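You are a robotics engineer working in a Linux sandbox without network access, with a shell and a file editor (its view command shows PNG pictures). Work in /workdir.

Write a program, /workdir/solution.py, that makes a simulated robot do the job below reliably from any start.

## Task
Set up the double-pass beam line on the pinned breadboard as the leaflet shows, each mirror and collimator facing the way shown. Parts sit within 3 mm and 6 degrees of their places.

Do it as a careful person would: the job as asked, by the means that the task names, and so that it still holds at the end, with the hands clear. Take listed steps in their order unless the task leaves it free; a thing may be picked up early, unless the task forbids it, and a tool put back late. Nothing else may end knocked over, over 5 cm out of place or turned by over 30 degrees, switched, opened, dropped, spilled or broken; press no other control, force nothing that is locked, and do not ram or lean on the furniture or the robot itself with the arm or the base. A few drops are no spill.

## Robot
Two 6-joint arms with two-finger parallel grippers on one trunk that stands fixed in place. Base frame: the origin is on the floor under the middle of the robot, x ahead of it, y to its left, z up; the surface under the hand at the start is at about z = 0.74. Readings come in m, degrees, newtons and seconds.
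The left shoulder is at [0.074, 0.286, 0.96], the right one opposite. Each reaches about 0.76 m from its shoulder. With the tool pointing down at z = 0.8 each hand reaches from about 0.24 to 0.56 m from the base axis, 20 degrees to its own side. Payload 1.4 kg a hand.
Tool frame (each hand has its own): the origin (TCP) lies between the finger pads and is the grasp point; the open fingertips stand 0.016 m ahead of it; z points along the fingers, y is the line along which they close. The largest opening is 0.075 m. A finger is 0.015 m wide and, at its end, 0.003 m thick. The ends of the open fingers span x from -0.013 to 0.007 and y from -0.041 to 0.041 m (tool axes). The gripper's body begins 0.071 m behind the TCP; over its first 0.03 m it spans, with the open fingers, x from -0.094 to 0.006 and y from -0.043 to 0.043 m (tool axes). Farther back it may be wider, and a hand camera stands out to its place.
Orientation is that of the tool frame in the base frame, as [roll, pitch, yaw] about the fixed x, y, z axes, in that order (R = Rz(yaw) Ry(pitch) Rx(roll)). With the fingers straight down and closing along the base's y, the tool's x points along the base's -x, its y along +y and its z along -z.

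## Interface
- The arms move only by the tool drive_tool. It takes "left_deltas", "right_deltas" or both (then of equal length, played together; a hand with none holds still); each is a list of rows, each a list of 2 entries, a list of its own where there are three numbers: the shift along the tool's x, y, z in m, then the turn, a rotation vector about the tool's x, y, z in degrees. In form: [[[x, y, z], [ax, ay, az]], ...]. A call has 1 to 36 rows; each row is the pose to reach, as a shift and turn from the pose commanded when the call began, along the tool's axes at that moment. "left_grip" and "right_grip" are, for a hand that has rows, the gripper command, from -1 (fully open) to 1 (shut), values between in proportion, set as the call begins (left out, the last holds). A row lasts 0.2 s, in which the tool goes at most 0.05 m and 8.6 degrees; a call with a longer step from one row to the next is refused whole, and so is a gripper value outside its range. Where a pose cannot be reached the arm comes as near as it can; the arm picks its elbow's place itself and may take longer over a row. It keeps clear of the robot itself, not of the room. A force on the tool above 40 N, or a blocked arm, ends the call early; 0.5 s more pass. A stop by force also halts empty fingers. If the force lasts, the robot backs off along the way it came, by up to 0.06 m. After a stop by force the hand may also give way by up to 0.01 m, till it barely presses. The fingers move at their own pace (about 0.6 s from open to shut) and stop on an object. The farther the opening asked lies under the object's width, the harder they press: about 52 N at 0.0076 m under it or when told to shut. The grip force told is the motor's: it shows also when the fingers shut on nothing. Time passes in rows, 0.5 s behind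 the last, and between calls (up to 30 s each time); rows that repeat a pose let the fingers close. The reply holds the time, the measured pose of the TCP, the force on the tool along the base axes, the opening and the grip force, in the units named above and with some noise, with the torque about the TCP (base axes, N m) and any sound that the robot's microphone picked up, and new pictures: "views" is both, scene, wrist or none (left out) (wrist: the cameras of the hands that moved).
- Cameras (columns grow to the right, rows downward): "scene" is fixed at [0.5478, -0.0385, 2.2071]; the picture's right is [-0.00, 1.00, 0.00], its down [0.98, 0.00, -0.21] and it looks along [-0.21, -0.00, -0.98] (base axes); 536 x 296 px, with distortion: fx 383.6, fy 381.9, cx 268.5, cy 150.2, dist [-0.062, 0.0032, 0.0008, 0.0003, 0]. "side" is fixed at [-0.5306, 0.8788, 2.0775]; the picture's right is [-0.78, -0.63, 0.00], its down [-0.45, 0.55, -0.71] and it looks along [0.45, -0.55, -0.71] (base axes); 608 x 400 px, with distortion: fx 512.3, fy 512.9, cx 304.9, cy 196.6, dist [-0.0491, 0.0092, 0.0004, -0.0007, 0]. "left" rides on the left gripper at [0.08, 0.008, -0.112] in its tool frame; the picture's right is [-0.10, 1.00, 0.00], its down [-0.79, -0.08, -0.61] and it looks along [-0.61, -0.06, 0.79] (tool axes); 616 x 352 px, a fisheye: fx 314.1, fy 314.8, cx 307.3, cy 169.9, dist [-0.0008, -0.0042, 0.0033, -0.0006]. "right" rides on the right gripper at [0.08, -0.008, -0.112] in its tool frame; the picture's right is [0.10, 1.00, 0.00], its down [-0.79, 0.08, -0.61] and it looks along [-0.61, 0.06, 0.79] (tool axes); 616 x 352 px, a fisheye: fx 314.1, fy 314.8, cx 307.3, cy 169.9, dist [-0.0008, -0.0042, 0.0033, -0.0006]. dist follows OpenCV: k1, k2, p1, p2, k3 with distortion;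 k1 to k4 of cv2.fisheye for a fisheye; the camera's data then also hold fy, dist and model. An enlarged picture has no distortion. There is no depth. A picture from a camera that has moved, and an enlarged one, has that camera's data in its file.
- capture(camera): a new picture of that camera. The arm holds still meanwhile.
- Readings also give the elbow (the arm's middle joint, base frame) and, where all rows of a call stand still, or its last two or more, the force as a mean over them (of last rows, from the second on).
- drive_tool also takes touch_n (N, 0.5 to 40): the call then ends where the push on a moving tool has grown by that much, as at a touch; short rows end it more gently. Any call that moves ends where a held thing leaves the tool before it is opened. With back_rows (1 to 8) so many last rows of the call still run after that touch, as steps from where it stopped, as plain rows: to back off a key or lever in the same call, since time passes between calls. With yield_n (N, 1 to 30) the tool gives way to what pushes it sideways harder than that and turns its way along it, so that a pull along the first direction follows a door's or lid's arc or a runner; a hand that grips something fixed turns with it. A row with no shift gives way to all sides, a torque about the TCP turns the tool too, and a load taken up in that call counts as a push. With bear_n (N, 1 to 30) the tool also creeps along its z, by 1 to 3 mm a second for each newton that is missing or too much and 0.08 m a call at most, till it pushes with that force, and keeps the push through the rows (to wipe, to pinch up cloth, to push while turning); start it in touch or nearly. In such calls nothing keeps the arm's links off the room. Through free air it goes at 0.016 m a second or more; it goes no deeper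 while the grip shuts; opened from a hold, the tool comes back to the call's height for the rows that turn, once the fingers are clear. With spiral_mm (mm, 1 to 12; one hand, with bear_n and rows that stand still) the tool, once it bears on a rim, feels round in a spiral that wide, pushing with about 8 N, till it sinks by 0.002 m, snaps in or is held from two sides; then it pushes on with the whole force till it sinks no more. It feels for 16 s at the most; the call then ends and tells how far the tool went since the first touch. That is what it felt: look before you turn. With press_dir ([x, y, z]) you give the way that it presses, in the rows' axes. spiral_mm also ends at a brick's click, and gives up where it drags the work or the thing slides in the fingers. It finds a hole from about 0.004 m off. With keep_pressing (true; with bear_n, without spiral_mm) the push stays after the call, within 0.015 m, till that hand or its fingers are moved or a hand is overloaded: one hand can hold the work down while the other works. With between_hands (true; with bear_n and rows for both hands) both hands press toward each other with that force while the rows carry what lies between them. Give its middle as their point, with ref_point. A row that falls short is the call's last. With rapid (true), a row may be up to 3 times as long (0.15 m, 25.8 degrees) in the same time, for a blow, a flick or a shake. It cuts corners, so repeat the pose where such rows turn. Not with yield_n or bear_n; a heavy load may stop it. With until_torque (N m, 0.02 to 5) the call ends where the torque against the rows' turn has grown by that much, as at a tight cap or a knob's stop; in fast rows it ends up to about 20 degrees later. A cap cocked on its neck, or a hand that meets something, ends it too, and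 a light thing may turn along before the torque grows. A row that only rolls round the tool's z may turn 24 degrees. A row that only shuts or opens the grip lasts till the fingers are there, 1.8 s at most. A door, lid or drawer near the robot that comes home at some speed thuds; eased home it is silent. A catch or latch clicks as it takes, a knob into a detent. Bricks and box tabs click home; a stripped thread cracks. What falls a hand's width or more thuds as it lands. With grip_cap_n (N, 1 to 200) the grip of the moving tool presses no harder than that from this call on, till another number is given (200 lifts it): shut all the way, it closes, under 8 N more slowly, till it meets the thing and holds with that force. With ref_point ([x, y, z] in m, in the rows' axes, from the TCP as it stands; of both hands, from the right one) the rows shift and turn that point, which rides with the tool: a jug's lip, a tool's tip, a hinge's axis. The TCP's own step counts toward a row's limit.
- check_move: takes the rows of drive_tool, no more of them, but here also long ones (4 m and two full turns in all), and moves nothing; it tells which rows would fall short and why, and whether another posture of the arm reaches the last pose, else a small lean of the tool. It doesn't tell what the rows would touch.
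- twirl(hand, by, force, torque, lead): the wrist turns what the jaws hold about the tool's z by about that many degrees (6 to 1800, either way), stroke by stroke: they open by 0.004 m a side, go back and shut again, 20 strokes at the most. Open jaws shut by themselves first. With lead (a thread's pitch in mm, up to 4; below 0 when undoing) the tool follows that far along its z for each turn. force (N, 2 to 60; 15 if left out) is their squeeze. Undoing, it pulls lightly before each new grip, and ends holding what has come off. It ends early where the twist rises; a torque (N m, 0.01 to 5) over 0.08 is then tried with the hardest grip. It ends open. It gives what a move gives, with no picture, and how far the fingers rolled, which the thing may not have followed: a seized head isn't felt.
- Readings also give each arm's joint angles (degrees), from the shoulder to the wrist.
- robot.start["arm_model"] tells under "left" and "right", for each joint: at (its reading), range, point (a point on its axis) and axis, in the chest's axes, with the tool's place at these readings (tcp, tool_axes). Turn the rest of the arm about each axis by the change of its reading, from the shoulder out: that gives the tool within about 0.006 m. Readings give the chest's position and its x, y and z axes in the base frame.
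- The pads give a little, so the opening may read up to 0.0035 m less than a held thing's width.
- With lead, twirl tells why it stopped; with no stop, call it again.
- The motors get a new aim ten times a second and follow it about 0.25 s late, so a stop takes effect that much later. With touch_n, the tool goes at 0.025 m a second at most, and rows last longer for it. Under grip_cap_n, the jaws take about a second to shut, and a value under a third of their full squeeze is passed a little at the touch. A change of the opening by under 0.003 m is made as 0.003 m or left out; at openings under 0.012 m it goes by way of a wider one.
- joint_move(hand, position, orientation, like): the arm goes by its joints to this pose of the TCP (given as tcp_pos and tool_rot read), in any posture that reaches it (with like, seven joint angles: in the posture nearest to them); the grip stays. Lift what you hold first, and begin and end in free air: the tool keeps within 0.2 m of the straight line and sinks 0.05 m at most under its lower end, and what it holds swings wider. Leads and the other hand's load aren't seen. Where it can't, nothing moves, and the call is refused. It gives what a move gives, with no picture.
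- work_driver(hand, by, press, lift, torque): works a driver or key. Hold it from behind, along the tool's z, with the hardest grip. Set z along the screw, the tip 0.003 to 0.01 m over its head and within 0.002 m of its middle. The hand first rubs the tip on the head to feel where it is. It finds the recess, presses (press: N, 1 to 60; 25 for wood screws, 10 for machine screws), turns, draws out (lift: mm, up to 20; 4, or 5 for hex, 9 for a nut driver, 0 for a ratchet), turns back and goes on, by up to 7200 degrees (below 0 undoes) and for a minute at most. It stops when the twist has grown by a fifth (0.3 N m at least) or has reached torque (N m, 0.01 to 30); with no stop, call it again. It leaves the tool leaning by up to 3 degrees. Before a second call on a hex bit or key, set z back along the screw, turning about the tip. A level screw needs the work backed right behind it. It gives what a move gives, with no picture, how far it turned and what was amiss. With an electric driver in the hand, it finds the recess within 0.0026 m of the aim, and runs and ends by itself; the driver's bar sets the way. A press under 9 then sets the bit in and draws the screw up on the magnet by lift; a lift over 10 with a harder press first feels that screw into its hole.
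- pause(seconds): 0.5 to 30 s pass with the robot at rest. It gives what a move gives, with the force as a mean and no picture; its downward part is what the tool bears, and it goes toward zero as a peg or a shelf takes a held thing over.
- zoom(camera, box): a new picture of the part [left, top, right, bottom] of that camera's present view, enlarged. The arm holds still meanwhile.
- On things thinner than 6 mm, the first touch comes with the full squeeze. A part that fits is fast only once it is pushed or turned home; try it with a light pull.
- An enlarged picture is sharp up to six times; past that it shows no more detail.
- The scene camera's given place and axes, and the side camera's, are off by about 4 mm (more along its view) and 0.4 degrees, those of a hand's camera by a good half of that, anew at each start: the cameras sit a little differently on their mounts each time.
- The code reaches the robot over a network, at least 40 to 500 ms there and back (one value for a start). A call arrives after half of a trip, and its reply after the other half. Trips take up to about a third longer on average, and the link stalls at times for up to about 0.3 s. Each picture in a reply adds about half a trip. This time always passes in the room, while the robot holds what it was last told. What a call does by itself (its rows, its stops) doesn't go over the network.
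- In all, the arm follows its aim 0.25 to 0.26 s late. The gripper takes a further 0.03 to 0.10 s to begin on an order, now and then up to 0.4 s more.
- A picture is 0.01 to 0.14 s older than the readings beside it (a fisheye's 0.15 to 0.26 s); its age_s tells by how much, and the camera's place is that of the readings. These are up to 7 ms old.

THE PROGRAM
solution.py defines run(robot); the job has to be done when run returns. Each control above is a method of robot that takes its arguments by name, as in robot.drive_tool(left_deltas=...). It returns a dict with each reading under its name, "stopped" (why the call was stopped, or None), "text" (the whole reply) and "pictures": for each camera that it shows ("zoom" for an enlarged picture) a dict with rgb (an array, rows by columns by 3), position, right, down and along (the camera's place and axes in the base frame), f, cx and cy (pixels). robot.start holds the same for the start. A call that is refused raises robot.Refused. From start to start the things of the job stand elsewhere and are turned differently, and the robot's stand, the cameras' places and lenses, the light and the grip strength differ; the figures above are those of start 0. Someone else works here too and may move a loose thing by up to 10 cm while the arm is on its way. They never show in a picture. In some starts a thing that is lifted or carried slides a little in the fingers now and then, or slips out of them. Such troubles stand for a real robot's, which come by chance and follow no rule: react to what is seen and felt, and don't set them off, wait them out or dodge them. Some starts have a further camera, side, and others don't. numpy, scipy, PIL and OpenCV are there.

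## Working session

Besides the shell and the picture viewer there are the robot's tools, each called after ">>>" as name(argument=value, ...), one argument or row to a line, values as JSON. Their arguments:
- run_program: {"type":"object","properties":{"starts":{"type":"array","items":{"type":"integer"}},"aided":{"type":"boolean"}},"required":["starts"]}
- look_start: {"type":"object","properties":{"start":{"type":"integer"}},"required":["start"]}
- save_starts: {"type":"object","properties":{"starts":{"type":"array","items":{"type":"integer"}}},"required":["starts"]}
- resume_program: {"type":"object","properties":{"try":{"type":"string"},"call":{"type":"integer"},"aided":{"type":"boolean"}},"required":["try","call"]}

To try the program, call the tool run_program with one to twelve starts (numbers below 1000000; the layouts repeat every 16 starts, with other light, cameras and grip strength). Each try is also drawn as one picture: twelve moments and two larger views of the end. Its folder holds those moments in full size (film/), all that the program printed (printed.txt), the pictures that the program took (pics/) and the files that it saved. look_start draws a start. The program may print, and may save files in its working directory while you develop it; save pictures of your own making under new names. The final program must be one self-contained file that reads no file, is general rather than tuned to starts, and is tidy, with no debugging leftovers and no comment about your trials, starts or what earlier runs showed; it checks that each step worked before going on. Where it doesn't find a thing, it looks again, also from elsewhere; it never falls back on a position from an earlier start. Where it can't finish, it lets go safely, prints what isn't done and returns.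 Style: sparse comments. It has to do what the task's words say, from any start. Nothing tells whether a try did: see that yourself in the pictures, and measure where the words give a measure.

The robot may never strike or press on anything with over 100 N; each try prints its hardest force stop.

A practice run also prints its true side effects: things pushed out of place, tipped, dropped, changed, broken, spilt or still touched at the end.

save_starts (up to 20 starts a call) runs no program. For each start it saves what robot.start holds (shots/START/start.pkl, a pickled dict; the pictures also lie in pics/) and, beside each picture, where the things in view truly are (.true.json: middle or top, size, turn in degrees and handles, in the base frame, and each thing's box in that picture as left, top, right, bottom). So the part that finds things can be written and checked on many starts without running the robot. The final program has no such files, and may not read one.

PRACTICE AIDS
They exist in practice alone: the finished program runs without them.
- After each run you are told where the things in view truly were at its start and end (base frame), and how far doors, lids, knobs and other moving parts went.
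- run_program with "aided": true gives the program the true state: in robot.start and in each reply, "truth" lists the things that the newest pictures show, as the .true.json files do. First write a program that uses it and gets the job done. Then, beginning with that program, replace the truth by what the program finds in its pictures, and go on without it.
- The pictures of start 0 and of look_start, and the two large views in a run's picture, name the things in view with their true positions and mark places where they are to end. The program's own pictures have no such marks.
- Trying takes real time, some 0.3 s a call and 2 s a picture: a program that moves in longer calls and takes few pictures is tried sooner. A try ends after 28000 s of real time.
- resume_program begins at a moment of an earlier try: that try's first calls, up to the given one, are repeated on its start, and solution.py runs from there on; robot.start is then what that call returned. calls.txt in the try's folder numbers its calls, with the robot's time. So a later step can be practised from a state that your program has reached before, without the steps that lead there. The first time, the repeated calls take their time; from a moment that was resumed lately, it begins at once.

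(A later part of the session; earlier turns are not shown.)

View /workdir/runs/002_start1/pics/000_scene.png

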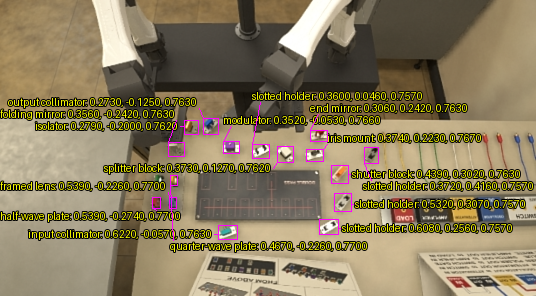

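View /workdir/runs/002_start1/pics/000_side.png

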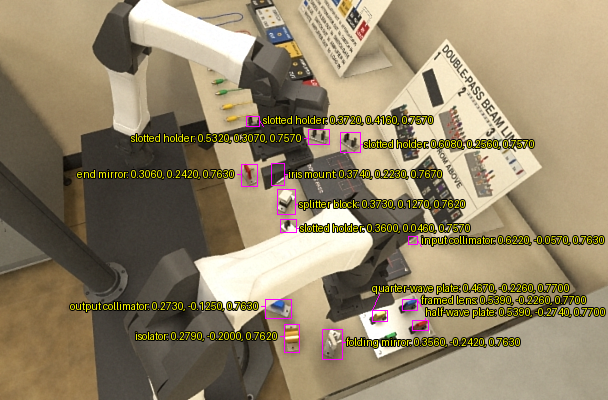

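```bash
cd /workdir; cat > lay.py <<'E'
import json,glob,pickle,numpy as np
for s in range(16):
    d={}
    for f in sorted(glob.glob(f'shots/{s}/pics/*.true.json')):
        for t in json.load(open(f))['things']:
            d[(t['name'],tuple(t['centre']))]=t
    st=pickle.load(open(f'shots/{s}/start.pkl','rb'))
    print('==',s,len(d),st['left_tcp_pos'],st['right_tcp_pos'],st['chest position'],{c:(np.round(p['position'],2).tolist(),p['f'],p['rgb'].shape[:2]) for c,p in st['pictures'].items()})
    for k,t in sorted(d.items()): print('   ',t['name'],t['centre'],t['yaw'],t['size'],t['foot_top_z'], {a:b for a,b in t.items() if a not in('name','centre','yaw','size','foot_top_z','box','tilt')})
E
python3 lay.py
python3 - <<'E'
import cv2,numpy as np
for cam in ['scene','left','right','side']:
    ims=[]
    for s in range(16):
        im=cv2.imread(f'/workdir/shots/{s}/pics/000_{cam}.png')
        ims.append(cv2.resize(im,(500,290),interpolation=cv2.INTER_AREA))
    cv2.imwrite(f'/workdir/m_{cam}.png',np.vstack([np.hstack(ims[i*4:i*4+4]) for i in range(4)]))
E
```

```text
== 0 16 [0.2699, 0.0549, 0.9593] [0.3262, -0.2216, 0.9832] [-0.0001, 0.0001, 0.96] {'scene': ([0.55, -0.04, 2.21], 383.6, (296, 536)), 'right': ([0.25, -0.23, 1.09], 314.1, (352, 616)), 'left': ([0.19, 0.06, 1.07], 314.1, (352, 616)), 'side': ([-0.53, 0.88, 2.08], 512.3, (400, 608))}
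    end mirror [0.472, 0.277, 0.763] -162.0 [0.028, 0.054, 0.046] [0.74, 0.786] {}
    folding mirror [0.329, -0.214, 0.763] 61.0 [0.033, 0.054, 0.046] [0.74, 0.786] {}
    framed lens [0.489, -0.326, 0.77] -90.0 [0.006, 0.026, 0.048] [0.746, 0.794] {}
    half-wave plate [0.489, -0.374, 0.77] -90.0 [0.006, 0.026, 0.048] [0.746, 0.794] {}
    input collimator [0.378, 0.308, 0.763] 151.0 [0.032, 0.054, 0.046] [0.74, 0.786] {}
    iris mount [0.57, 0.077, 0.767] -5.0 [0.024, 0.054, 0.054] [0.74, 0.794] {}
    isolator [0.306, 0.056, 0.762] -73.0 [0.028, 0.054, 0.044] [0.74, 0.784] {}
    modulator [0.245, -0.396, 0.766] -67.0 [0.024, 0.054, 0.052] [0.74, 0.792] {}
    output collimator [0.319, -0.357, 0.763] 174.0 [0.032, 0.054, 0.046] [0.74, 0.786] {}
    quarter-wave plate [0.417, -0.326, 0.77] -90.0 [0.006, 0.026, 0.048] [0.746, 0.794] {}
    shutter block [0.235, -0.036, 0.763] -138.0 [0.024, 0.054, 0.046] [0.74, 0.786] {}
    slotted holder [0.246, 0.275, 0.757] -73.0 [0.024, 0.054, 0.034] [0.74, 0.774] {}
    slotted holder [0.277, -0.095, 0.757] 80.0 [0.024, 0.054, 0.034] [0.74, 0.774] {}
    slotted holder [0.385, 0.176, 0.757] -15.0 [0.024, 0.054, 0.034] [0.74, 0.774] {}
    slotted holder [0.467, 0.196, 0.757] -153.0 [0.024, 0.054, 0.034] [0.74, 0.774] {}
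    splitter block [0.293, 0.169, 0.762] 0.0 [0.024, 0.054, 0.045] [0.74, 0.785] {}
== 1 16 [0.3168, 0.0956, 0.9588] [0.3427, -0.1961, 0.9581] [-0.0, 0.0, 0.9599] {'scene': ([0.71, 0.06, 1.73], 313.3, (296, 536)), 'right': ([0.26, -0.21, 1.07], 314.1, (352, 616)), 'left': ([0.24, 0.11, 1.07], 314.1, (352, 616)), 'side': ([0.23, -0.4, 1.61], 395.3, (400, 608))}
    end mirror [0.306, 0.242, 0.763] 8.0 [0.028, 0.054, 0.046] [0.74, 0.786] {}
    folding mirror [0.356, -0.242, 0.763] 139.0 [0.033, 0.054, 0.046] [0.74, 0.786] {}
    framed lens [0.539, -0.226, 0.77] -90.0 [0.006, 0.026, 0.048] [0.746, 0.794] {}
    half-wave plate [0.539, -0.274, 0.77] -90.0 [0.006, 0.026, 0.048] [0.746, 0.794] {}
    input collimator [0.622, -0.057, 0.763] 20.0 [0.032, 0.054, 0.046] [0.74, 0.786] {}
    iris mount [0.374, 0.223, 0.767] -165.0 [0.024, 0.054, 0.054] [0.74, 0.794] {}
    isolator [0.279, -0.2, 0.762] -14.0 [0.028, 0.054, 0.044] [0.74, 0.784] {}
    modulator [0.352, -0.053, 0.766] -179.0 [0.024, 0.054, 0.052] [0.74, 0.792] {}
    output collimator [0.273, -0.125, 0.763] -130.0 [0.032, 0.054, 0.046] [0.74, 0.786] {}
    quarter-wave plate [0.467, -0.226, 0.77] -90.0 [0.006, 0.026, 0.048] [0.746, 0.794] {}
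    shutter block [0.439, 0.302, 0.763] -132.0 [0.024, 0.054, 0.046] [0.74, 0.786] {}
    slotted holder [0.36, 0.046, 0.757] 27.0 [0.024, 0.054, 0.034] [0.74, 0.774] {}
    slotted holder [0.372, 0.416, 0.757] 58.0 [0.024, 0.054, 0.034] [0.74, 0.774] {}
    slotted holder [0.532, 0.307, 0.757] 48.0 [0.024, 0.054, 0.034] [0.74, 0.774] {}
    slotted holder [0.608, 0.256, 0.757] -152.0 [0.024, 0.054, 0.034] [0.74, 0.774] {}
    splitter block [0.373, 0.127, 0.762] 130.0 [0.024, 0.054, 0.045] [0.74, 0.785] {}
== 2 16 [0.269, 0.4517, 0.9568] [0.2538, -0.4714, 1.0188] [-0.0, -0.0, 0.9601] {'scene': ([0.23, -0.12, 1.85], 241.7, (296, 536)), 'right': ([0.18, -0.48, 1.13], 314.1, (352, 616)), 'left': ([0.19, 0.46, 1.07], 314.1, (352, 616)), 'side': ([0.32, 0.64, 1.62], 425.3, (400, 608))}
    end mirror [0.436, 0.296, 0.763] 135.0 [0.028, 0.054, 0.046] [0.74, 0.786] {}
    folding mirror [0.32, -0.216, 0.763] -137.0 [0.033, 0.054, 0.046] [0.74, 0.786] {}
    framed lens [0.589, -0.276, 0.77] -90.0 [0.006, 0.026, 0.048] [0.746, 0.794] {}
    half-wave plate [0.589, -0.324, 0.77] -90.0 [0.006, 0.026, 0.048] [0.746, 0.794] {}
    input collimator [0.701, 0.263, 0.763] -1.0 [0.032, 0.054, 0.046] [0.74, 0.786] {}
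    iris mount [0.356, 0.036, 0.767] -77.0 [0.024, 0.054, 0.054] [0.74, 0.794] {}
    isolator [0.389, -0.033, 0.762] -32.0 [0.028, 0.054, 0.044] [0.74, 0.784] {}
    modulator [0.396, -0.355, 0.766] 106.0 [0.024, 0.054, 0.052] [0.74, 0.792] {}
    output collimator [0.419, -0.243, 0.763] -153.0 [0.032, 0.054, 0.046] [0.74, 0.786] {}
    quarter-wave plate [0.517, -0.276, 0.77] -90.0 [0.006, 0.026, 0.048] [0.746, 0.794] {}
    shutter block [0.36, -0.136, 0.763] -42.0 [0.024, 0.054, 0.046] [0.74, 0.786] {}
    slotted holder [0.399, 0.143, 0.757] 11.0 [0.024, 0.054, 0.034] [0.74, 0.774] {}
    slotted holder [0.419, 0.217, 0.757] 58.0 [0.024, 0.054, 0.034] [0.74, 0.774] {}
    slotted holder [0.446, 0.065, 0.757] -56.0 [0.024, 0.054, 0.034] [0.74, 0.774] {}
    slotted holder [0.534, 0.336, 0.757] -2.0 [0.024, 0.054, 0.034] [0.74, 0.774] {}
    splitter block [0.335, 0.172, 0.762] -156.0 [0.024, 0.054, 0.045] [0.74, 0.785] {}
== 3 16 [0.2748, 0.0171, 0.9605] [0.2946, -0.2681, 1.0169] [-0.0002, -0.0002, 0.96] {'scene': ([0.54, -0.29, 2.08], 377.4, (296, 536)), 'right': ([0.21, -0.28, 1.13], 314.1, (352, 616)), 'left': ([0.19, 0.03, 1.07], 314.1, (352, 616)), 'side': ([0.11, -0.95, 1.72], 512.3, (400, 608))}
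    end mirror [0.476, 0.129, 0.763] 75.0 [0.028, 0.054, 0.046] [0.74, 0.786] {}
    folding mirror [0.257, -0.427, 0.763] 74.0 [0.033, 0.054, 0.046] [0.74, 0.786] {}
    framed lens [0.489, -0.376, 0.77] -90.0 [0.006, 0.026, 0.048] [0.746, 0.794] {}
    half-wave plate [0.489, -0.424, 0.77] -90.0 [0.006, 0.026, 0.048] [0.746, 0.794] {}
    input collimator [0.578, 0.104, 0.763] -88.0 [0.032, 0.054, 0.046] [0.74, 0.786] {}
    iris mount [0.254, 0.004, 0.767] 126.0 [0.024, 0.054, 0.054] [0.74, 0.794] {}
    isolator [0.296, -0.358, 0.762] 41.0 [0.028, 0.054, 0.044] [0.74, 0.784] {}
    modulator [0.313, -0.178, 0.766] 106.0 [0.024, 0.054, 0.052] [0.74, 0.792] {}
    output collimator [0.291, -0.275, 0.763] -143.0 [0.032, 0.054, 0.046] [0.74, 0.786] {}
    quarter-wave plate [0.417, -0.376, 0.77] -90.0 [0.006, 0.026, 0.048] [0.746, 0.794] {}
    shutter block [0.311, 0.173, 0.763] 178.0 [0.024, 0.054, 0.046] [0.74, 0.786] {}
    slotted holder [0.331, 0.076, 0.757] -101.0 [0.024, 0.054, 0.034] [0.74, 0.774] {}
    slotted holder [0.371, 0.168, 0.757] -4.0 [0.024, 0.054, 0.034] [0.74, 0.774] {}
    slotted holder [0.478, 0.205, 0.757] -112.0 [0.024, 0.054, 0.034] [0.74, 0.774] {}
    slotted holder [0.559, -0.217, 0.757] 175.0 [0.024, 0.054, 0.034] [0.74, 0.774] {}
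    splitter block [0.236, -0.145, 0.762] 149.0 [0.024, 0.054, 0.045] [0.74, 0.785] {}
== 4 16 [0.2648, 0.0571, 0.9602] [0.3168, -0.2338, 0.9577] [0.0001, -0.0001, 0.96] {'scene': ([0.72, 0.01, 1.75], 299.5, (296, 536)), 'right': ([0.24, -0.24, 1.07], 314.1, (352, 616)), 'left': ([0.19, 0.07, 1.07], 314.1, (352, 616)), 'side': ([0.15, -1.06, 1.58], 512.3, (400, 608))}
    end mirror [0.32, 0.078, 0.763] -104.0 [0.028, 0.054, 0.046] [0.74, 0.786] {}
    folding mirror [0.296, -0.262, 0.763] 49.0 [0.033, 0.054, 0.046] [0.74, 0.786] {}
    framed lens [0.539, -0.326, 0.77] -90.0 [0.006, 0.026, 0.048] [0.746, 0.794] {}
    half-wave plate [0.539, -0.374, 0.77] -90.0 [0.006, 0.026, 0.048] [0.746, 0.794] {}
    input collimator [0.36, 0.251, 0.763] -177.0 [0.032, 0.054, 0.046] [0.74, 0.786] {}
    iris mount [0.363, -0.169, 0.767] 13.0 [0.024, 0.054, 0.054] [0.74, 0.794] {}
    isolator [0.292, -0.12, 0.762] 152.0 [0.028, 0.054, 0.044] [0.74, 0.784] {}
    modulator [0.623, -0.367, 0.766] 179.0 [0.024, 0.054, 0.052] [0.74, 0.792] {}
    output collimator [0.296, -0.374, 0.763] -63.0 [0.032, 0.054, 0.046] [0.74, 0.786] {}
    quarter-wave plate [0.467, -0.326, 0.77] -90.0 [0.006, 0.026, 0.048] [0.746, 0.794] {}
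    shutter block [0.545, 0.271, 0.763] -19.0 [0.024, 0.054, 0.046] [0.74, 0.786] {}
    slotted holder [0.295, 0.282, 0.757] 98.0 [0.024, 0.054, 0.034] [0.74, 0.774] {}
    slotted holder [0.348, -0.021, 0.757] -128.0 [0.024, 0.054, 0.034] [0.74, 0.774] {}
    slotted holder [0.477, 0.268, 0.757] -124.0 [0.024, 0.054, 0.034] [0.74, 0.774] {}
    slotted holder [0.693, 0.166, 0.757] 136.0 [0.024, 0.054, 0.034] [0.74, 0.774] {}
    splitter block [0.39, 0.172, 0.762] -126.0 [0.024, 0.054, 0.045] [0.74, 0.785] {}
== 5 16 [0.2845, 0.4235, 0.9545] [0.347, -0.2364, 0.9589] [0.0, 0.0, 0.9601] {'scene': ([0.24, 0.22, 1.78], 253.0, (296, 536)), 'right': ([0.27, -0.25, 1.07], 314.1, (352, 616)), 'left': ([0.21, 0.43, 1.07], 314.1, (352, 616)), 'side': ([0.84, 0.5, 1.57], 417.4, (400, 608))}
    end mirror [0.471, 0.204, 0.763] 105.0 [0.028, 0.054, 0.046] [0.74, 0.786] {}
    folding mirror [0.434, -0.333, 0.763] -36.0 [0.033, 0.054, 0.046] [0.74, 0.786] {}
    framed lens [0.589, -0.326, 0.77] -90.0 [0.006, 0.026, 0.048] [0.746, 0.794] {}
    half-wave plate [0.589, -0.374, 0.77] -90.0 [0.006, 0.026, 0.048] [0.746, 0.794] {}
    input collimator [0.643, 0.183, 0.763] 134.0 [0.032, 0.054, 0.046] [0.74, 0.786] {}
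    iris mount [0.585, 0.245, 0.767] 93.0 [0.024, 0.054, 0.054] [0.74, 0.794] {}
    isolator [0.377, -0.109, 0.762] 100.0 [0.028, 0.054, 0.044] [0.74, 0.784] {}
    modulator [0.327, -0.26, 0.766] 127.0 [0.024, 0.054, 0.052] [0.74, 0.792] {}
    output collimator [0.406, -0.172, 0.763] 120.0 [0.032, 0.054, 0.046] [0.74, 0.786] {}
    quarter-wave plate [0.517, -0.326, 0.77] -90.0 [0.006, 0.026, 0.048] [0.746, 0.794] {}
    shutter block [0.396, 0.21, 0.763] -27.0 [0.024, 0.054, 0.046] [0.74, 0.786] {}
    slotted holder [0.39, 0.298, 0.757] 88.0 [0.024, 0.054, 0.034] [0.74, 0.774] {}
    slotted holder [0.412, -0.021, 0.757] -137.0 [0.024, 0.054, 0.034] [0.74, 0.774] {}
    slotted holder [0.558, 0.183, 0.757] 89.0 [0.024, 0.054, 0.034] [0.74, 0.774] {}
    slotted holder [0.751, 0.181, 0.757] 60.0 [0.024, 0.054, 0.034] [0.74, 0.774] {}
    splitter block [0.327, 0.025, 0.762] -112.0 [0.024, 0.054, 0.045] [0.74, 0.785] {}
== 6 16 [0.3055, 0.3842, 0.9887] [0.357, -0.2777, 0.9573] [-0.0001, 0.0, 0.9601] {'scene': ([0.32, 0.23, 1.76], 341.2, (296, 536)), 'right': ([0.28, -0.29, 1.07], 314.1, (352, 616)), 'left': ([0.23, 0.39, 1.1], 314.1, (352, 616)), 'side': ([0.71, 0.7, 1.37], 491.3, (400, 608))}
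    end mirror [0.496, 0.187, 0.763] -175.0 [0.028, 0.054, 0.046] [0.74, 0.786] {}
    folding mirror [0.482, -0.375, 0.763] -132.0 [0.033, 0.054, 0.046] [0.74, 0.786] {}
    framed lens [0.639, -0.326, 0.77] -90.0 [0.006, 0.026, 0.048] [0.746, 0.794] {}
    half-wave plate [0.639, -0.374, 0.77] -90.0 [0.006, 0.026, 0.048] [0.746, 0.794] {}
    input collimator [0.468, -0.06, 0.763] -131.0 [0.032, 0.054, 0.046] [0.74, 0.786] {}
    iris mount [0.406, 0.078, 0.767] 79.0 [0.024, 0.054, 0.054] [0.74, 0.794] {}
    isolator [0.727, 0.093, 0.762] 106.0 [0.028, 0.054, 0.044] [0.74, 0.784] {}
    modulator [0.396, -0.279, 0.766] -36.0 [0.024, 0.054, 0.052] [0.74, 0.792] {}
    output collimator [0.477, -0.148, 0.763] -129.0 [0.032, 0.054, 0.046] [0.74, 0.786] {}
    quarter-wave plate [0.567, -0.326, 0.77] -90.0 [0.006, 0.026, 0.048] [0.746, 0.794] {}
    shutter block [0.572, 0.195, 0.763] 110.0 [0.024, 0.054, 0.046] [0.74, 0.786] {}
    slotted holder [0.393, -0.186, 0.757] 93.0 [0.024, 0.054, 0.034] [0.74, 0.774] {}
    slotted holder [0.461, 0.274, 0.757] -116.0 [0.024, 0.054, 0.034] [0.74, 0.774] {}
    slotted holder [0.473, 0.05, 0.757] -158.0 [0.024, 0.054, 0.034] [0.74, 0.774] {}
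    slotted holder [0.666, 0.173, 0.757] -104.0 [0.024, 0.054, 0.034] [0.74, 0.774] {}
    splitter block [0.388, -0.1, 0.762] -108.0 [0.024, 0.054, 0.045] [0.74, 0.785] {}
== 7 16 [0.2684, -0.038, 0.9613] [0.2849, -0.3881, 1.0096] [-0.0, -0.0002, 0.96] {'scene': ([0.66, -0.01, 1.72], 311.1, (296, 536)), 'right': ([0.2, -0.39, 1.12], 314.1, (352, 616)), 'left': ([0.19, -0.03, 1.07], 314.1, (352, 616)), 'side': ([0.13, 0.61, 1.4], 407.9, (400, 608))}
    end mirror [0.381, 0.143, 0.763] 63.0 [0.028, 0.054, 0.046] [0.74, 0.786] {}
    folding mirror [0.246, -0.413, 0.763] -160.0 [0.033, 0.054, 0.046] [0.74, 0.786] {}
    framed lens [0.489, -0.376, 0.77] -90.0 [0.006, 0.026, 0.048] [0.746, 0.794] {}
    half-wave plate [0.489, -0.424, 0.77] -90.0 [0.006, 0.026, 0.048] [0.746, 0.794] {}
    input collimator [0.486, 0.159, 0.763] -172.0 [0.032, 0.054, 0.046] [0.74, 0.786] {}
    iris mount [0.271, 0.034, 0.767] 38.0 [0.024, 0.054, 0.054] [0.74, 0.794] {}
    isolator [0.266, -0.239, 0.762] -114.0 [0.028, 0.054, 0.044] [0.74, 0.784] {}
    modulator [0.584, -0.324, 0.766] -148.0 [0.024, 0.054, 0.052] [0.74, 0.792] {}
    output collimator [0.316, -0.152, 0.763] -30.0 [0.032, 0.054, 0.046] [0.74, 0.786] {}
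    quarter-wave plate [0.417, -0.376, 0.77] -90.0 [0.006, 0.026, 0.048] [0.746, 0.794] {}
    shutter block [0.229, 0.166, 0.763] -13.0 [0.024, 0.054, 0.046] [0.74, 0.786] {}
    slotted holder [0.286, -0.037, 0.757] 82.0 [0.024, 0.054, 0.034] [0.74, 0.774] {}
    slotted holder [0.289, -0.315, 0.757] 42.0 [0.024, 0.054, 0.034] [0.74, 0.774] {}
    slotted holder [0.325, 0.258, 0.757] 49.0 [0.024, 0.054, 0.034] [0.74, 0.774] {}
    slotted holder [0.556, 0.223, 0.757] -137.0 [0.024, 0.054, 0.034] [0.74, 0.774] {}
    splitter block [0.401, 0.23, 0.762] 118.0 [0.024, 0.054, 0.045] [0.74, 0.785] {}
== 8 16 [0.3314, 0.219, 0.9578] [0.2867, -0.4178, 0.9534] [0.0, -0.0001, 0.96] {'scene': ([0.36, -0.24, 1.79], 312.4, (296, 536)), 'right': ([0.21, -0.42, 1.07], 314.1, (352, 616)), 'left': ([0.25, 0.23, 1.07], 314.1, (352, 616)), 'side': ([0.86, -0.5, 1.58], 434.7, (400, 608))}
    end mirror [0.376, 0.33, 0.763] 90.0 [0.028, 0.054, 0.046] [0.74, 0.786] {}
    folding mirror [0.657, -0.193, 0.763] -145.0 [0.033, 0.054, 0.046] [0.74, 0.786] {}
    framed lens [0.589, -0.226, 0.77] -90.0 [0.006, 0.026, 0.048] [0.746, 0.794] {}
    half-wave plate [0.589, -0.274, 0.77] -90.0 [0.006, 0.026, 0.048] [0.746, 0.794] {}
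    input collimator [0.518, 0.397, 0.763] 83.0 [0.032, 0.054, 0.046] [0.74, 0.786] {}
    iris mount [0.36, -0.086, 0.767] 162.0 [0.024, 0.054, 0.054] [0.74, 0.794] {}
    isolator [0.439, 0.04, 0.762] -175.0 [0.028, 0.054, 0.044] [0.74, 0.784] {}
    modulator [0.431, 0.19, 0.766] 63.0 [0.024, 0.054, 0.052] [0.74, 0.792] {}
    output collimator [0.678, -0.096, 0.763] -23.0 [0.032, 0.054, 0.046] [0.74, 0.786] {}
    quarter-wave plate [0.517, -0.226, 0.77] -90.0 [0.006, 0.026, 0.048] [0.746, 0.794] {}
    shutter block [0.357, 0.059, 0.763] 71.0 [0.024, 0.054, 0.046] [0.74, 0.786] {}
    slotted holder [0.444, 0.269, 0.757] 89.0 [0.024, 0.054, 0.034] [0.74, 0.774] {}
    slotted holder [0.504, 0.318, 0.757] -168.0 [0.024, 0.054, 0.034] [0.74, 0.774] {}
    slotted holder [0.618, 0.31, 0.757] -84.0 [0.024, 0.054, 0.034] [0.74, 0.774] {}
    slotted holder [0.648, 0.38, 0.757] 46.0 [0.024, 0.054, 0.034] [0.74, 0.774] {}
    splitter block [0.326, 0.149, 0.762] -39.0 [0.024, 0.054, 0.045] [0.74, 0.785] {}
== 9 16 [0.2697, 0.0511, 0.9586] [0.2684, -0.5803, 0.96] [-0.0, -0.0002, 0.96] {'scene': ([0.15, 0.18, 2.14], 378.5, (296, 536)), 'right': ([0.19, -0.58, 1.07], 314.1, (352, 616)), 'left': ([0.19, 0.06, 1.07], 314.1, (352, 616)), 'side': ([0.54, -1.03, 1.84], 512.3, (400, 608))}
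    end mirror [0.499, 0.183, 0.763] 169.0 [0.028, 0.054, 0.046] [0.74, 0.786] {}
    folding mirror [0.407, -0.373, 0.763] -156.0 [0.033, 0.054, 0.046] [0.74, 0.786] {}
    framed lens [0.589, -0.326, 0.77] -90.0 [0.006, 0.026, 0.048] [0.746, 0.794] {}
    half-wave plate [0.589, -0.374, 0.77] -90.0 [0.006, 0.026, 0.048] [0.746, 0.794] {}
    input collimator [0.765, 0.21, 0.763] 162.0 [0.032, 0.054, 0.046] [0.74, 0.786] {}
    iris mount [0.38, -0.14, 0.767] -64.0 [0.024, 0.054, 0.054] [0.74, 0.794] {}
    isolator [0.377, 0.077, 0.762] 84.0 [0.028, 0.054, 0.044] [0.74, 0.784] {}
    modulator [0.681, -0.37, 0.766] 16.0 [0.024, 0.054, 0.052] [0.74, 0.792] {}
    output collimator [0.373, -0.296, 0.763] 62.0 [0.032, 0.054, 0.046] [0.74, 0.786] {}
    quarter-wave plate [0.517, -0.326, 0.77] -90.0 [0.006, 0.026, 0.048] [0.746, 0.794] {}
    shutter block [0.424, -0.08, 0.763] 69.0 [0.024, 0.054, 0.046] [0.74, 0.786] {}
    slotted holder [0.362, 0.282, 0.757] -123.0 [0.024, 0.054, 0.034] [0.74, 0.774] {}
    slotted holder [0.383, -0.225, 0.757] 140.0 [0.024, 0.054, 0.034] [0.74, 0.774] {}
    slotted holder [0.456, 0.278, 0.757] 37.0 [0.024, 0.054, 0.034] [0.74, 0.774] {}
    slotted holder [0.586, 0.286, 0.757] -23.0 [0.024, 0.054, 0.034] [0.74, 0.774] {}
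    splitter block [0.341, 0.196, 0.762] 39.0 [0.024, 0.054, 0.045] [0.74, 0.785] {}
== 10 16 [0.265, 0.0747, 0.9929] [0.3109, -0.1253, 0.9803] [0.0001, 0.0, 0.96] {'scene': ([0.47, -0.13, 2.14], 383.6, (296, 536)), 'right': ([0.23, -0.14, 1.09], 314.1, (352, 616)), 'left': ([0.18, 0.09, 1.1], 314.1, (352, 616)), 'side': ([-0.02, 0.76, 1.35], 448.1, (400, 608))}
    end mirror [0.541, 0.28, 0.763] 121.0 [0.028, 0.054, 0.046] [0.74, 0.786] {}
    folding mirror [0.529, -0.24, 0.763] 62.0 [0.033, 0.054, 0.046] [0.74, 0.786] {}
    framed lens [0.439, -0.226, 0.77] -90.0 [0.006, 0.026, 0.048] [0.746, 0.794] {}
    half-wave plate [0.439, -0.274, 0.77] -90.0 [0.006, 0.026, 0.048] [0.746, 0.794] {}
    input collimator [0.245, 0.052, 0.763] -92.0 [0.032, 0.054, 0.046] [0.74, 0.786] {}
    iris mount [0.199, 0.184, 0.767] -101.0 [0.024, 0.054, 0.054] [0.74, 0.794] {}
    isolator [0.215, -0.268, 0.762] 12.0 [0.028, 0.054, 0.044] [0.74, 0.784] {}
    modulator [0.28, -0.033, 0.766] -164.0 [0.024, 0.054, 0.052] [0.74, 0.792] {}
    output collimator [0.263, -0.151, 0.763] -134.0 [0.032, 0.054, 0.046] [0.74, 0.786] {}
    quarter-wave plate [0.367, -0.226, 0.77] -90.0 [0.006, 0.026, 0.048] [0.746, 0.794] {}
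    shutter block [0.216, 0.374, 0.763] 126.0 [0.024, 0.054, 0.046] [0.74, 0.786] {}
    slotted holder [0.265, 0.248, 0.757] 70.0 [0.024, 0.054, 0.034] [0.74, 0.774] {}
    slotted holder [0.376, 0.301, 0.757] -62.0 [0.024, 0.054, 0.034] [0.74, 0.774] {}
    slotted holder [0.466, 0.367, 0.757] -134.0 [0.024, 0.054, 0.034] [0.74, 0.774] {}
    slotted holder [0.536, -0.028, 0.757] -55.0 [0.024, 0.054, 0.034] [0.74, 0.774] {}
    splitter block [0.293, 0.319, 0.762] 129.0 [0.024, 0.054, 0.045] [0.74, 0.785] {}
== 11 16 [0.322, 0.3119, 0.957] [0.2958, -0.4017, 0.9546] [0.0, 0.0001, 0.96] {'scene': ([0.15, -0.28, 1.81], 351.1, (296, 536)), 'right': ([0.22, -0.41, 1.07], 314.1, (352, 616)), 'left': ([0.24, 0.32, 1.07], 314.1, (352, 616)), 'side': ([0.63, -0.78, 1.39], 512.3, (400, 608))}
    end mirror [0.414, 0.384, 0.763] 22.0 [0.028, 0.054, 0.046] [0.74, 0.786] {}
    folding mirror [0.308, -0.027, 0.763] -59.0 [0.033, 0.054, 0.046] [0.74, 0.786] {}
    framed lens [0.539, -0.176, 0.77] -90.0 [0.006, 0.026, 0.048] [0.746, 0.794] {}
    half-wave plate [0.539, -0.224, 0.77] -90.0 [0.006, 0.026, 0.048] [0.746, 0.794] {}
    input collimator [0.502, 0.361, 0.763] -19.0 [0.032, 0.054, 0.046] [0.74, 0.786] {}
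    iris mount [0.308, 0.179, 0.767] 3.0 [0.024, 0.054, 0.054] [0.74, 0.794] {}
    isolator [0.626, 0.193, 0.762] 40.0 [0.028, 0.054, 0.044] [0.74, 0.784] {}
    modulator [0.336, -0.102, 0.766] 59.0 [0.024, 0.054, 0.052] [0.74, 0.792] {}
    output collimator [0.367, 0.081, 0.763] 75.0 [0.032, 0.054, 0.046] [0.74, 0.786] {}
    quarter-wave plate [0.467, -0.176, 0.77] -90.0 [0.006, 0.026, 0.048] [0.746, 0.794] {}
    shutter block [0.336, 0.364, 0.763] -124.0 [0.024, 0.054, 0.046] [0.74, 0.786] {}
    slotted holder [0.338, 0.445, 0.757] 164.0 [0.024, 0.054, 0.034] [0.74, 0.774] {}
    slotted holder [0.368, 0.212, 0.757] 94.0 [0.024, 0.054, 0.034] [0.74, 0.774] {}
    slotted holder [0.382, 0.147, 0.757] -62.0 [0.024, 0.054, 0.034] [0.74, 0.774] {}
    slotted holder [0.536, 0.421, 0.757] -89.0 [0.024, 0.054, 0.034] [0.74, 0.774] {}
    splitter block [0.358, 0.287, 0.762] 154.0 [0.024, 0.054, 0.045] [0.74, 0.785] {}
== 12 16 [0.2702, 0.0528, 0.9598] [0.3574, -0.259, 0.9584] [0.0002, -0.0001, 0.96] {'scene': ([0.59, 0.12, 1.76], 295.2, (296, 536)), 'right': ([0.28, -0.27, 1.07], 314.1, (352, 616)), 'left': ([0.19, 0.06, 1.07], 314.1, (352, 616)), 'side': ([-0.51, 0.8, 2.07], 512.3, (400, 608))}
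    end mirror [0.324, 0.104, 0.763] -94.0 [0.028, 0.054, 0.046] [0.74, 0.786] {}
    folding mirror [0.245, -0.282, 0.763] 105.0 [0.033, 0.054, 0.046] [0.74, 0.786] {}
    framed lens [0.489, -0.326, 0.77] -90.0 [0.006, 0.026, 0.048] [0.746, 0.794] {}
    half-wave plate [0.489, -0.374, 0.77] -90.0 [0.006, 0.026, 0.048] [0.746, 0.794] {}
    input collimator [0.598, 0.168, 0.763] -19.0 [0.032, 0.054, 0.046] [0.74, 0.786] {}
    iris mount [0.227, 0.143, 0.767] 154.0 [0.024, 0.054, 0.054] [0.74, 0.794] {}
    isolator [0.295, 0.003, 0.762] 146.0 [0.028, 0.054, 0.044] [0.74, 0.784] {}
    modulator [0.289, -0.209, 0.766] 11.0 [0.024, 0.054, 0.052] [0.74, 0.792] {}
    output collimator [0.561, -0.315, 0.763] 119.0 [0.032, 0.054, 0.046] [0.74, 0.786] {}
    quarter-wave plate [0.417, -0.326, 0.77] -90.0 [0.006, 0.026, 0.048] [0.746, 0.794] {}
    shutter block [0.353, 0.325, 0.763] 78.0 [0.024, 0.054, 0.046] [0.74, 0.786] {}
    slotted holder [0.274, 0.262, 0.757] -55.0 [0.024, 0.054, 0.034] [0.74, 0.774] {}
    slotted holder [0.326, -0.297, 0.757] -11.0 [0.024, 0.054, 0.034] [0.74, 0.774] {}
    slotted holder [0.388, 0.187, 0.757] -175.0 [0.024, 0.054, 0.034] [0.74, 0.774] {}
    slotted holder [0.458, 0.2, 0.757] -26.0 [0.024, 0.054, 0.034] [0.74, 0.774] {}
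    splitter block [0.447, 0.282, 0.762] -89.0 [0.024, 0.054, 0.045] [0.74, 0.785] {}
== 13 16 [0.298, 0.3963, 0.9533] [0.3306, -0.3054, 0.9574] [-0.0, 0.0, 0.96] {'scene': ([0.25, 0.14, 1.81], 254.3, (296, 536)), 'right': ([0.25, -0.32, 1.07], 314.1, (352, 616)), 'left': ([0.22, 0.4, 1.07], 314.1, (352, 616)), 'side': ([0.76, 0.63, 1.42], 512.3, (400, 608))}
    end mirror [0.457, 0.188, 0.763] -69.0 [0.028, 0.054, 0.046] [0.74, 0.786] {}
    folding mirror [0.336, -0.423, 0.763] 92.0 [0.033, 0.054, 0.046] [0.74, 0.786] {}
    framed lens [0.539, -0.376, 0.77] -90.0 [0.006, 0.026, 0.048] [0.746, 0.794] {}
    half-wave plate [0.539, -0.424, 0.77] -90.0 [0.006, 0.026, 0.048] [0.746, 0.794] {}
    input collimator [0.613, 0.007, 0.763] -38.0 [0.032, 0.054, 0.046] [0.74, 0.786] {}
    iris mount [0.633, -0.105, 0.767] 50.0 [0.024, 0.054, 0.054] [0.74, 0.794] {}
    isolator [0.641, -0.249, 0.762] 158.0 [0.028, 0.054, 0.044] [0.74, 0.784] {}
    modulator [0.34, -0.125, 0.766] 64.0 [0.024, 0.054, 0.052] [0.74, 0.792] {}
    output collimator [0.332, -0.267, 0.763] 60.0 [0.032, 0.054, 0.046] [0.74, 0.786] {}
    quarter-wave plate [0.467, -0.376, 0.77] -90.0 [0.006, 0.026, 0.048] [0.746, 0.794] {}
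    shutter block [0.349, -0.19, 0.763] -131.0 [0.024, 0.054, 0.046] [0.74, 0.786] {}
    slotted holder [0.302, 0.133, 0.757] 6.0 [0.024, 0.054, 0.034] [0.74, 0.774] {}
    slotted holder [0.364, 0.235, 0.757] 42.0 [0.024, 0.054, 0.034] [0.74, 0.774] {}
    slotted holder [0.373, -0.021, 0.757] -78.0 [0.024, 0.054, 0.034] [0.74, 0.774] {}
    slotted holder [0.617, 0.129, 0.757] -141.0 [0.024, 0.054, 0.034] [0.74, 0.774] {}
    splitter block [0.297, 0.023, 0.762] 169.0 [0.024, 0.054, 0.045] [0.74, 0.785] {}
== 14 16 [0.2736, 0.0272, 0.9604] [0.2959, -0.2614, 0.9569] [0.0001, -0.0, 0.96] {'scene': ([0.06, -0.44, 2.1], 383.6, (296, 536)), 'right': ([0.22, -0.27, 1.07], 314.1, (352, 616)), 'left': ([0.19, 0.04, 1.07], 314.1, (352, 616)), 'side': ([0.14, -1.03, 1.73], 512.3, (400, 608))}
    end mirror [0.405, 0.157, 0.763] 140.0 [0.028, 0.054, 0.046] [0.74, 0.786] {}
    folding mirror [0.244, -0.229, 0.763] 157.0 [0.033, 0.054, 0.046] [0.74, 0.786] {}
    framed lens [0.489, -0.376, 0.77] -90.0 [0.006, 0.026, 0.048] [0.746, 0.794] {}
    half-wave plate [0.489, -0.424, 0.77] -90.0 [0.006, 0.026, 0.048] [0.746, 0.794] {}
    input collimator [0.248, 0.106, 0.763] 36.0 [0.032, 0.054, 0.046] [0.74, 0.786] {}
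    iris mount [0.576, -0.027, 0.767] 123.0 [0.024, 0.054, 0.054] [0.74, 0.794] {}
    isolator [0.31, -0.316, 0.762] 35.0 [0.028, 0.054, 0.044] [0.74, 0.784] {}
    modulator [0.587, -0.208, 0.766] -167.0 [0.024, 0.054, 0.052] [0.74, 0.792] {}
    output collimator [0.623, -0.351, 0.763] 2.0 [0.032, 0.054, 0.046] [0.74, 0.786] {}
    quarter-wave plate [0.417, -0.376, 0.77] -90.0 [0.006, 0.026, 0.048] [0.746, 0.794] {}
    shutter block [0.318, -0.146, 0.763] -57.0 [0.024, 0.054, 0.046] [0.74, 0.786] {}
    slotted holder [0.222, -0.021, 0.757] 171.0 [0.024, 0.054, 0.034] [0.74, 0.774] {}
    slotted holder [0.246, -0.102, 0.757] -13.0 [0.024, 0.054, 0.034] [0.74, 0.774] {}
    slotted holder [0.325, 0.21, 0.757] -97.0 [0.024, 0.054, 0.034] [0.74, 0.774] {}
    slotted holder [0.54, 0.214, 0.757] -77.0 [0.024, 0.054, 0.034] [0.74, 0.774] {}
    splitter block [0.309, 0.021, 0.762] -132.0 [0.024, 0.054, 0.045] [0.74, 0.785] {}
== 15 16 [0.3067, 0.1295, 0.9861] [0.3041, -0.1353, 1.0059] [0.0, -0.0003, 0.9599] {'scene': ([0.22, -0.21, 1.82], 319.7, (296, 536)), 'right': ([0.22, -0.15, 1.12], 314.1, (352, 616)), 'left': ([0.23, 0.14, 1.1], 314.1, (352, 616)), 'side': ([0.74, 0.67, 1.51], 473.7, (400, 608))}
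    end mirror [0.302, 0.218, 0.763] -11.0 [0.028, 0.054, 0.046] [0.74, 0.786] {}
    folding mirror [0.323, -0.274, 0.763] -146.0 [0.033, 0.054, 0.046] [0.74, 0.786] {}
    framed lens [0.539, -0.276, 0.77] -90.0 [0.006, 0.026, 0.048] [0.746, 0.794] {}
    half-wave plate [0.539, -0.324, 0.77] -90.0 [0.006, 0.026, 0.048] [0.746, 0.794] {}
    input collimator [0.714, 0.214, 0.763] -58.0 [0.032, 0.054, 0.046] [0.74, 0.786] {}
    iris mount [0.376, 0.153, 0.767] 34.0 [0.024, 0.054, 0.054] [0.74, 0.794] {}
    isolator [0.358, 0.085, 0.762] 72.0 [0.028, 0.054, 0.044] [0.74, 0.784] {}
    modulator [0.621, -0.172, 0.766] 31.0 [0.024, 0.054, 0.052] [0.74, 0.792] {}
    output collimator [0.318, -0.083, 0.763] 170.0 [0.032, 0.054, 0.046] [0.74, 0.786] {}
    quarter-wave plate [0.467, -0.276, 0.77] -90.0 [0.006, 0.026, 0.048] [0.746, 0.794] {}
    shutter block [0.299, -0.017, 0.763] -113.0 [0.024, 0.054, 0.046] [0.74, 0.786] {}
    slotted holder [0.295, 0.142, 0.757] 170.0 [0.024, 0.054, 0.034] [0.74, 0.774] {}
    slotted holder [0.304, 0.331, 0.757] -117.0 [0.024, 0.054, 0.034] [0.74, 0.774] {}
    slotted holder [0.467, 0.338, 0.757] 104.0 [0.024, 0.054, 0.034] [0.74, 0.774] {}
    slotted holder [0.527, 0.258, 0.757] -64.0 [0.024, 0.054, 0.034] [0.74, 0.774] {}
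    splitter block [0.325, -0.156, 0.762] -7.0 [0.024, 0.054, 0.045] [0.74, 0.785] {}
```

View /workdir/m_scene.png

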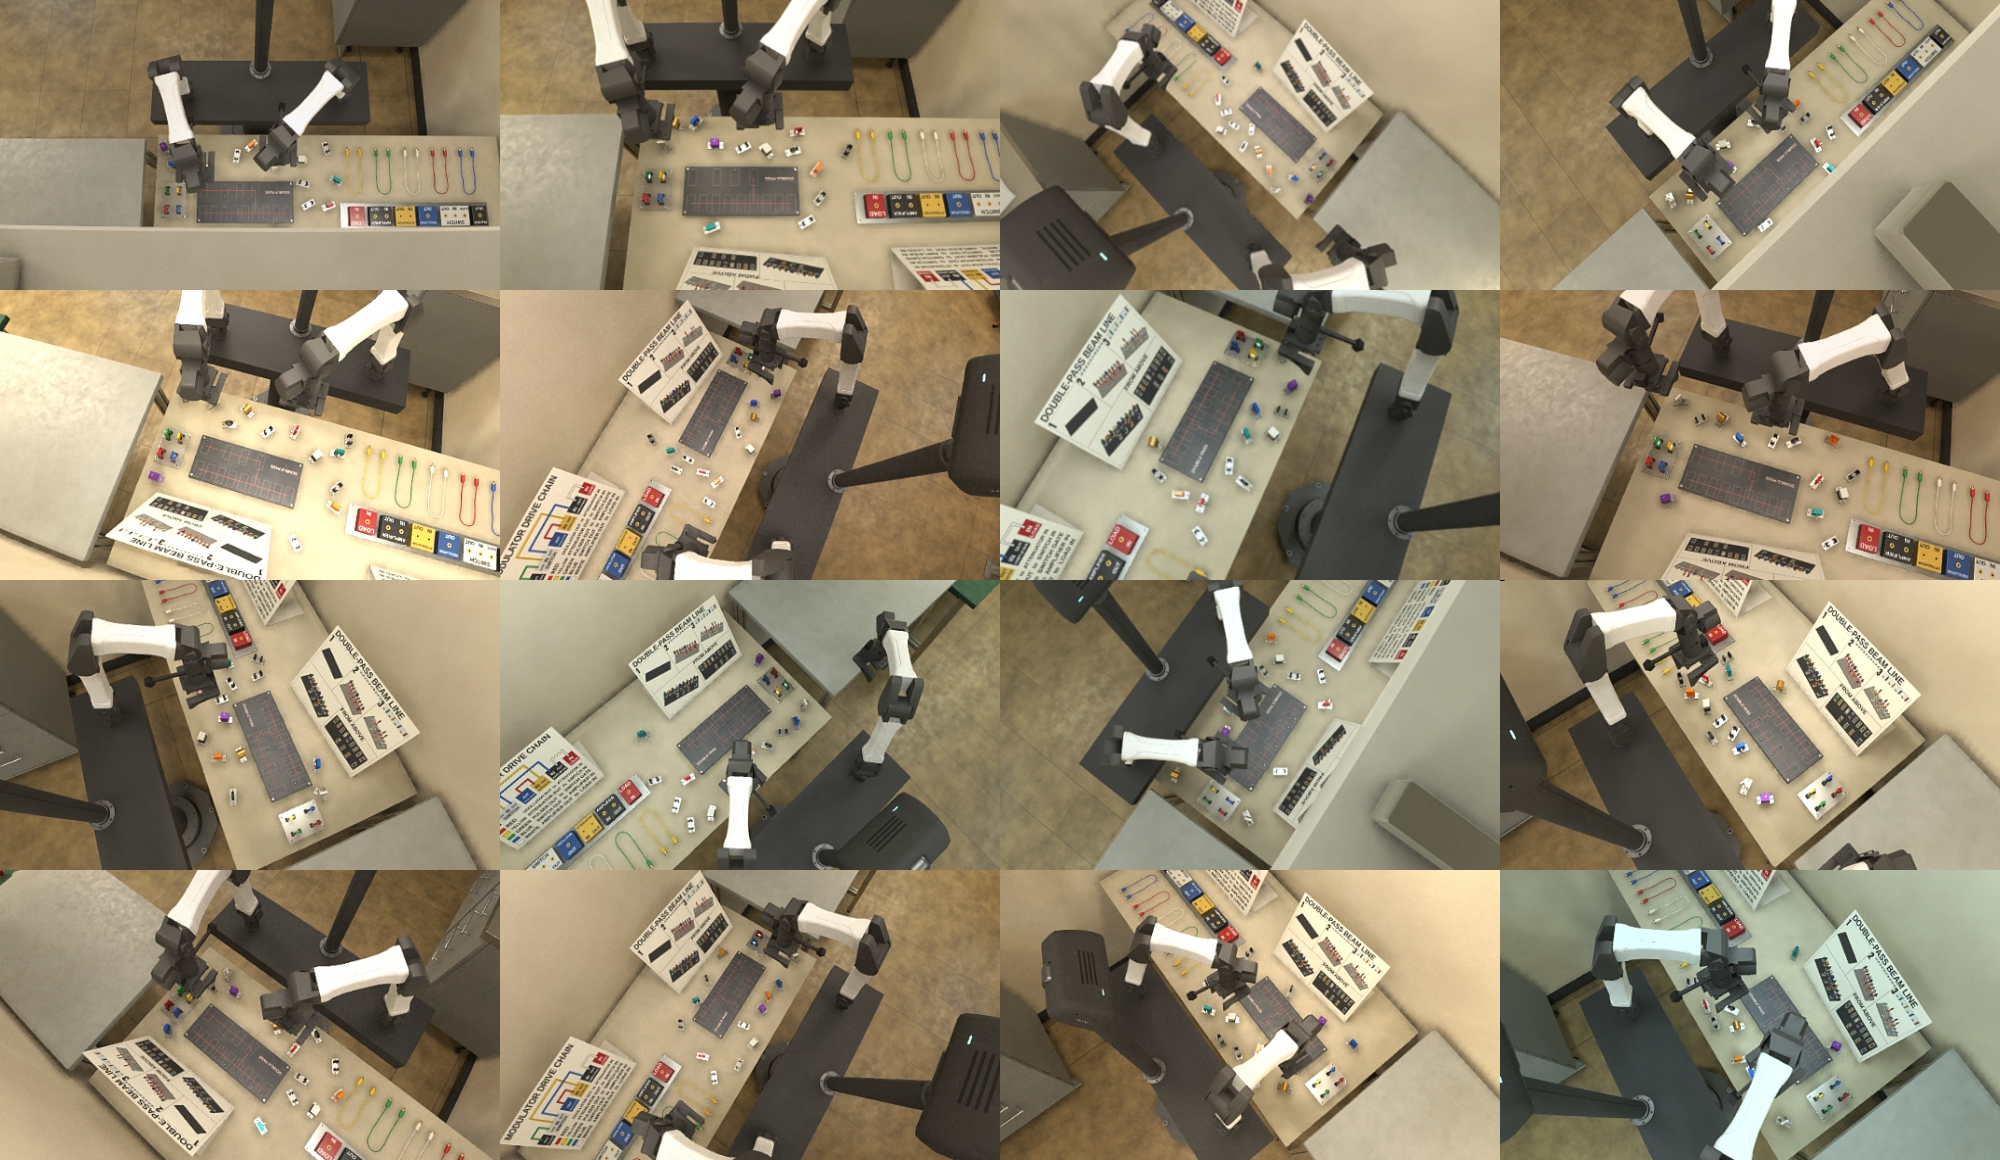

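```bash
cd /workdir; cat > solution.py <<'E'
import numpy as np, cv2
def sv(r,name):
    p=r['pictures']['zoom']
    cv2.imwrite(name+'.png',p['rgb'][:,:,::-1])
    print(name,{a:(b if a!='rgb' else b.shape) for a,b in p.items()}, r['clock'])
def run(robot):
    print(robot.start.get('truth'))
    print([a for a in dir(robot) if not a.startswith('_')])
    sv(robot.zoom(camera='scene',box=[0,30,210,200]),'z_leaf')
    sv(robot.zoom(camera='scene',box=[90,40,190,110]),'z_leaf1')
    sv(robot.zoom(camera='scene',box=[40,80,140,150]),'z_leaf2')
    sv(robot.zoom(camera='scene',box=[120,70,220,150]),'z_leaf3')
    sv(robot.zoom(camera='scene',box=[80,120,180,190]),'z_leaf4')
    sv(robot.zoom(camera='scene',box=[160,70,300,210]),'z_board')
    sv(robot.zoom(camera='scene',box=[230,20,310,90]),'z_rack')
    sv(robot.zoom(camera='right',box=[100,0,500,230]),'z_r')
    sv(robot.zoom(camera='right',box=[200,100,400,230]),'z_r2')
E
```

```text
(no output)
```

>>> run_program(
  starts=[6],
  aided=true,
)

```text
start 6: the program crashed; ended at 1 s after 1 calls; force stops 0; side effects: none; picture: runs/003_start6/film.png
truly, at the start (base frame, m): input collimator middle [0.468, -0.06, 0.763], turned -131.0 degrees; isolator middle [0.727, 0.093, 0.762], turned 106.0 degrees; splitter block middle [0.388, -0.1, 0.762], turned -108.0 degrees; modulator middle [0.396, -0.279, 0.766], turned -36.0 degrees; iris mount middle [0.406, 0.078, 0.767], turned 79.0 degrees; end mirror middle [0.496, 0.187, 0.763], turned -175.0 degrees; folding mirror middle [0.482, -0.375, 0.763], turned -132.0 degrees; shutter block middle [0.572, 0.195, 0.763], turned 110.0 degrees; output collimator middle [0.477, -0.148, 0.763], turned -129.0 degrees; slotted holder middle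 [0.473, 0.05, 0.757], turned -158.0 degrees; slotted holder middle [0.461, 0.274, 0.757], turned -116.0 degrees; slotted holder middle [0.666, 0.173, 0.757], turned -104.0 degrees; slotted holder middle [0.393, -0.186, 0.757], turned 93.0 degrees; half-wave plate middle [0.639, -0.374, 0.77], turned -90.0 degrees; framed lens middle [0.639, -0.326, 0.77], turned -90.0 degrees; quarter-wave plate middle [0.567, -0.326, 0.77], turned -90.0 degrees
truly, at the end (base frame, m): input collimator middle [0.468, -0.06, 0.763], turned -131.0 degrees; isolator middle [0.727, 0.093, 0.762], turned 106.0 degrees; splitter block middle [0.388, -0.1, 0.762], turned -108.0 degrees; modulator middle [0.396, -0.279, 0.766], turned -36.0 degrees; iris mount middle [0.406, 0.078, 0.767], turned 79.0 degrees; end mirror middle [0.496, 0.187, 0.763], turned -175.0 degrees; folding mirror middle [0.482, -0.375, 0.763], turned -132.0 degrees; shutter block middle [0.572, 0.195, 0.763], turned 110.0 degrees; output collimator middle [0.477, -0.148, 0.763], turned -129.0 degrees; slotted holder middle [0.473, 0.05, 0.757], turned -158.0 degrees; slotted holder middle [0.461, 0.274, 0.757], turned -116.0 degrees; slotted holder middle [0.666, 0.173, 0.757], turned -104.0 degrees; slotted holder middle [0.393, -0.186, 0.757], turned 93.0 degrees; half-wave plate middle [0.639, -0.374, 0.77], turned -90.0 degrees; framed lens middle [0.639, -0.326, 0.77], turned -90.0 degrees; quarter-wave plate middle [0.567, -0.326, 0.77], turned -90.0 degrees
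6], 'size': [0.024, 0.054, 0.052], 'yaw': -36.0, 'tilt': 0, 'foot_top_z': [0.74, 0.792]}, {'name': 'iris mount', 'centre': [0.406, 0.078, 0.767], 'size': [0.024, 0.054, 0.054], 'yaw': 79.0, 'tilt': 0, 'foot_top_z': [0.74, 0.794]}, {'name': 'end mirror', 'centre': [0.496, 0.187, 0.763], 'size': [0.028, 0.054, 0.046], 'yaw': -175.0, 'tilt': 0, 'foot_top_z': [0.74, 0.786]}, {'name': 'folding mirror', 'centre': [0.482, -0.375, 0.763], 'size': [0.033, 0.054, 0.046], 'yaw': -132.0, 'tilt': 0, 'foot_top_z': [0.74, 0.786]}, {'name': 'shutter block', 'centre': [0.572, 0.195, 0.763], 'size': [0.024, 0.054, 0.046], 'yaw': 110.0, 'tilt': 0, 'foot_top_z': [0.74, 0.786]}, {'name': 'output collimator', 'centre': [0.477, -0.148, 0.763], 'size': [0.032, 0.054, 0.046], 'yaw': -129.0, 'tilt': 0, 'foot_top_z': [0.74, 0.786]}, {'name': 'slotted holder', 'centre': [0.473, 0.05, 0.757], 'size': [0.024, 0.054, 0.034], 'yaw': -158.0, 'tilt': 0, 'foot_top_z': [0.74, 0.774]}, {'name': 'slotted holder', 'centre': [0.461, 0.274, 0.757], 'size': [0.024, 0.054, 0.034], 'yaw': -116.0, 'tilt': 0, 'foot_top_z': [0.74, 0.774]}, {'name': 'slotted holder', 'centre': [0.666, 0.173, 0.757], 'size': [0.024, 0.054, 0.034], 'yaw': -104.0, 'tilt': 0, 'foot_top_z': [0.74, 0.774]}, {'name': 'slotted holder', 'centre': [0.393, -0.186, 0.757], 'size': [0.024, 0.054, 0.034], 'yaw': 93.0, 'tilt': 0, 'foot_top_z': [0.74, 0.774]}, {'name': 'half-wave plate', 'centre': [0.639, -0.374, 0.77], 'size': [0.006, 0.026, 0.048], 'yaw': -90.0, 'tilt': 0, 'foot_top_z': [0.746, 0.794]}, {'name': 'framed lens', 'centre': [0.639, -0.326, 0.77], 'size': [0.006, 0.026, 0.048], 'yaw': -90.0, 'tilt': 0, 'foot_top_z': [0.746, 0.794]}, {'name': 'quarter-wave plate', 'centre': [0.567, -0.326, 0.77], 'size': [0.006, 0.026, 0.048], 'yaw': -90.0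, 'tilt': 0, 'foot_top_z': [0.746, 0.794]}]
['Refused', 'start']
Traceback (most recent call last):
  File "solution.py", line 9, in run
    sv(robot.zoom(camera='scene',box=[0,30,210,200]),'z_leaf')
    ~~^^^^^^^^^^^^^^^^^^^^^^^^^^^^^^^^^^^^^^^^^^^^^^^^^^^^^^^^
  File "solution.py", line 5, in sv
    print(name,{a:(b if a!='rgb' else b.shape) for a,b in p.items()}, r['clock'])
                                                                      ~^^^^^^^^^
KeyError: 'clock'
```

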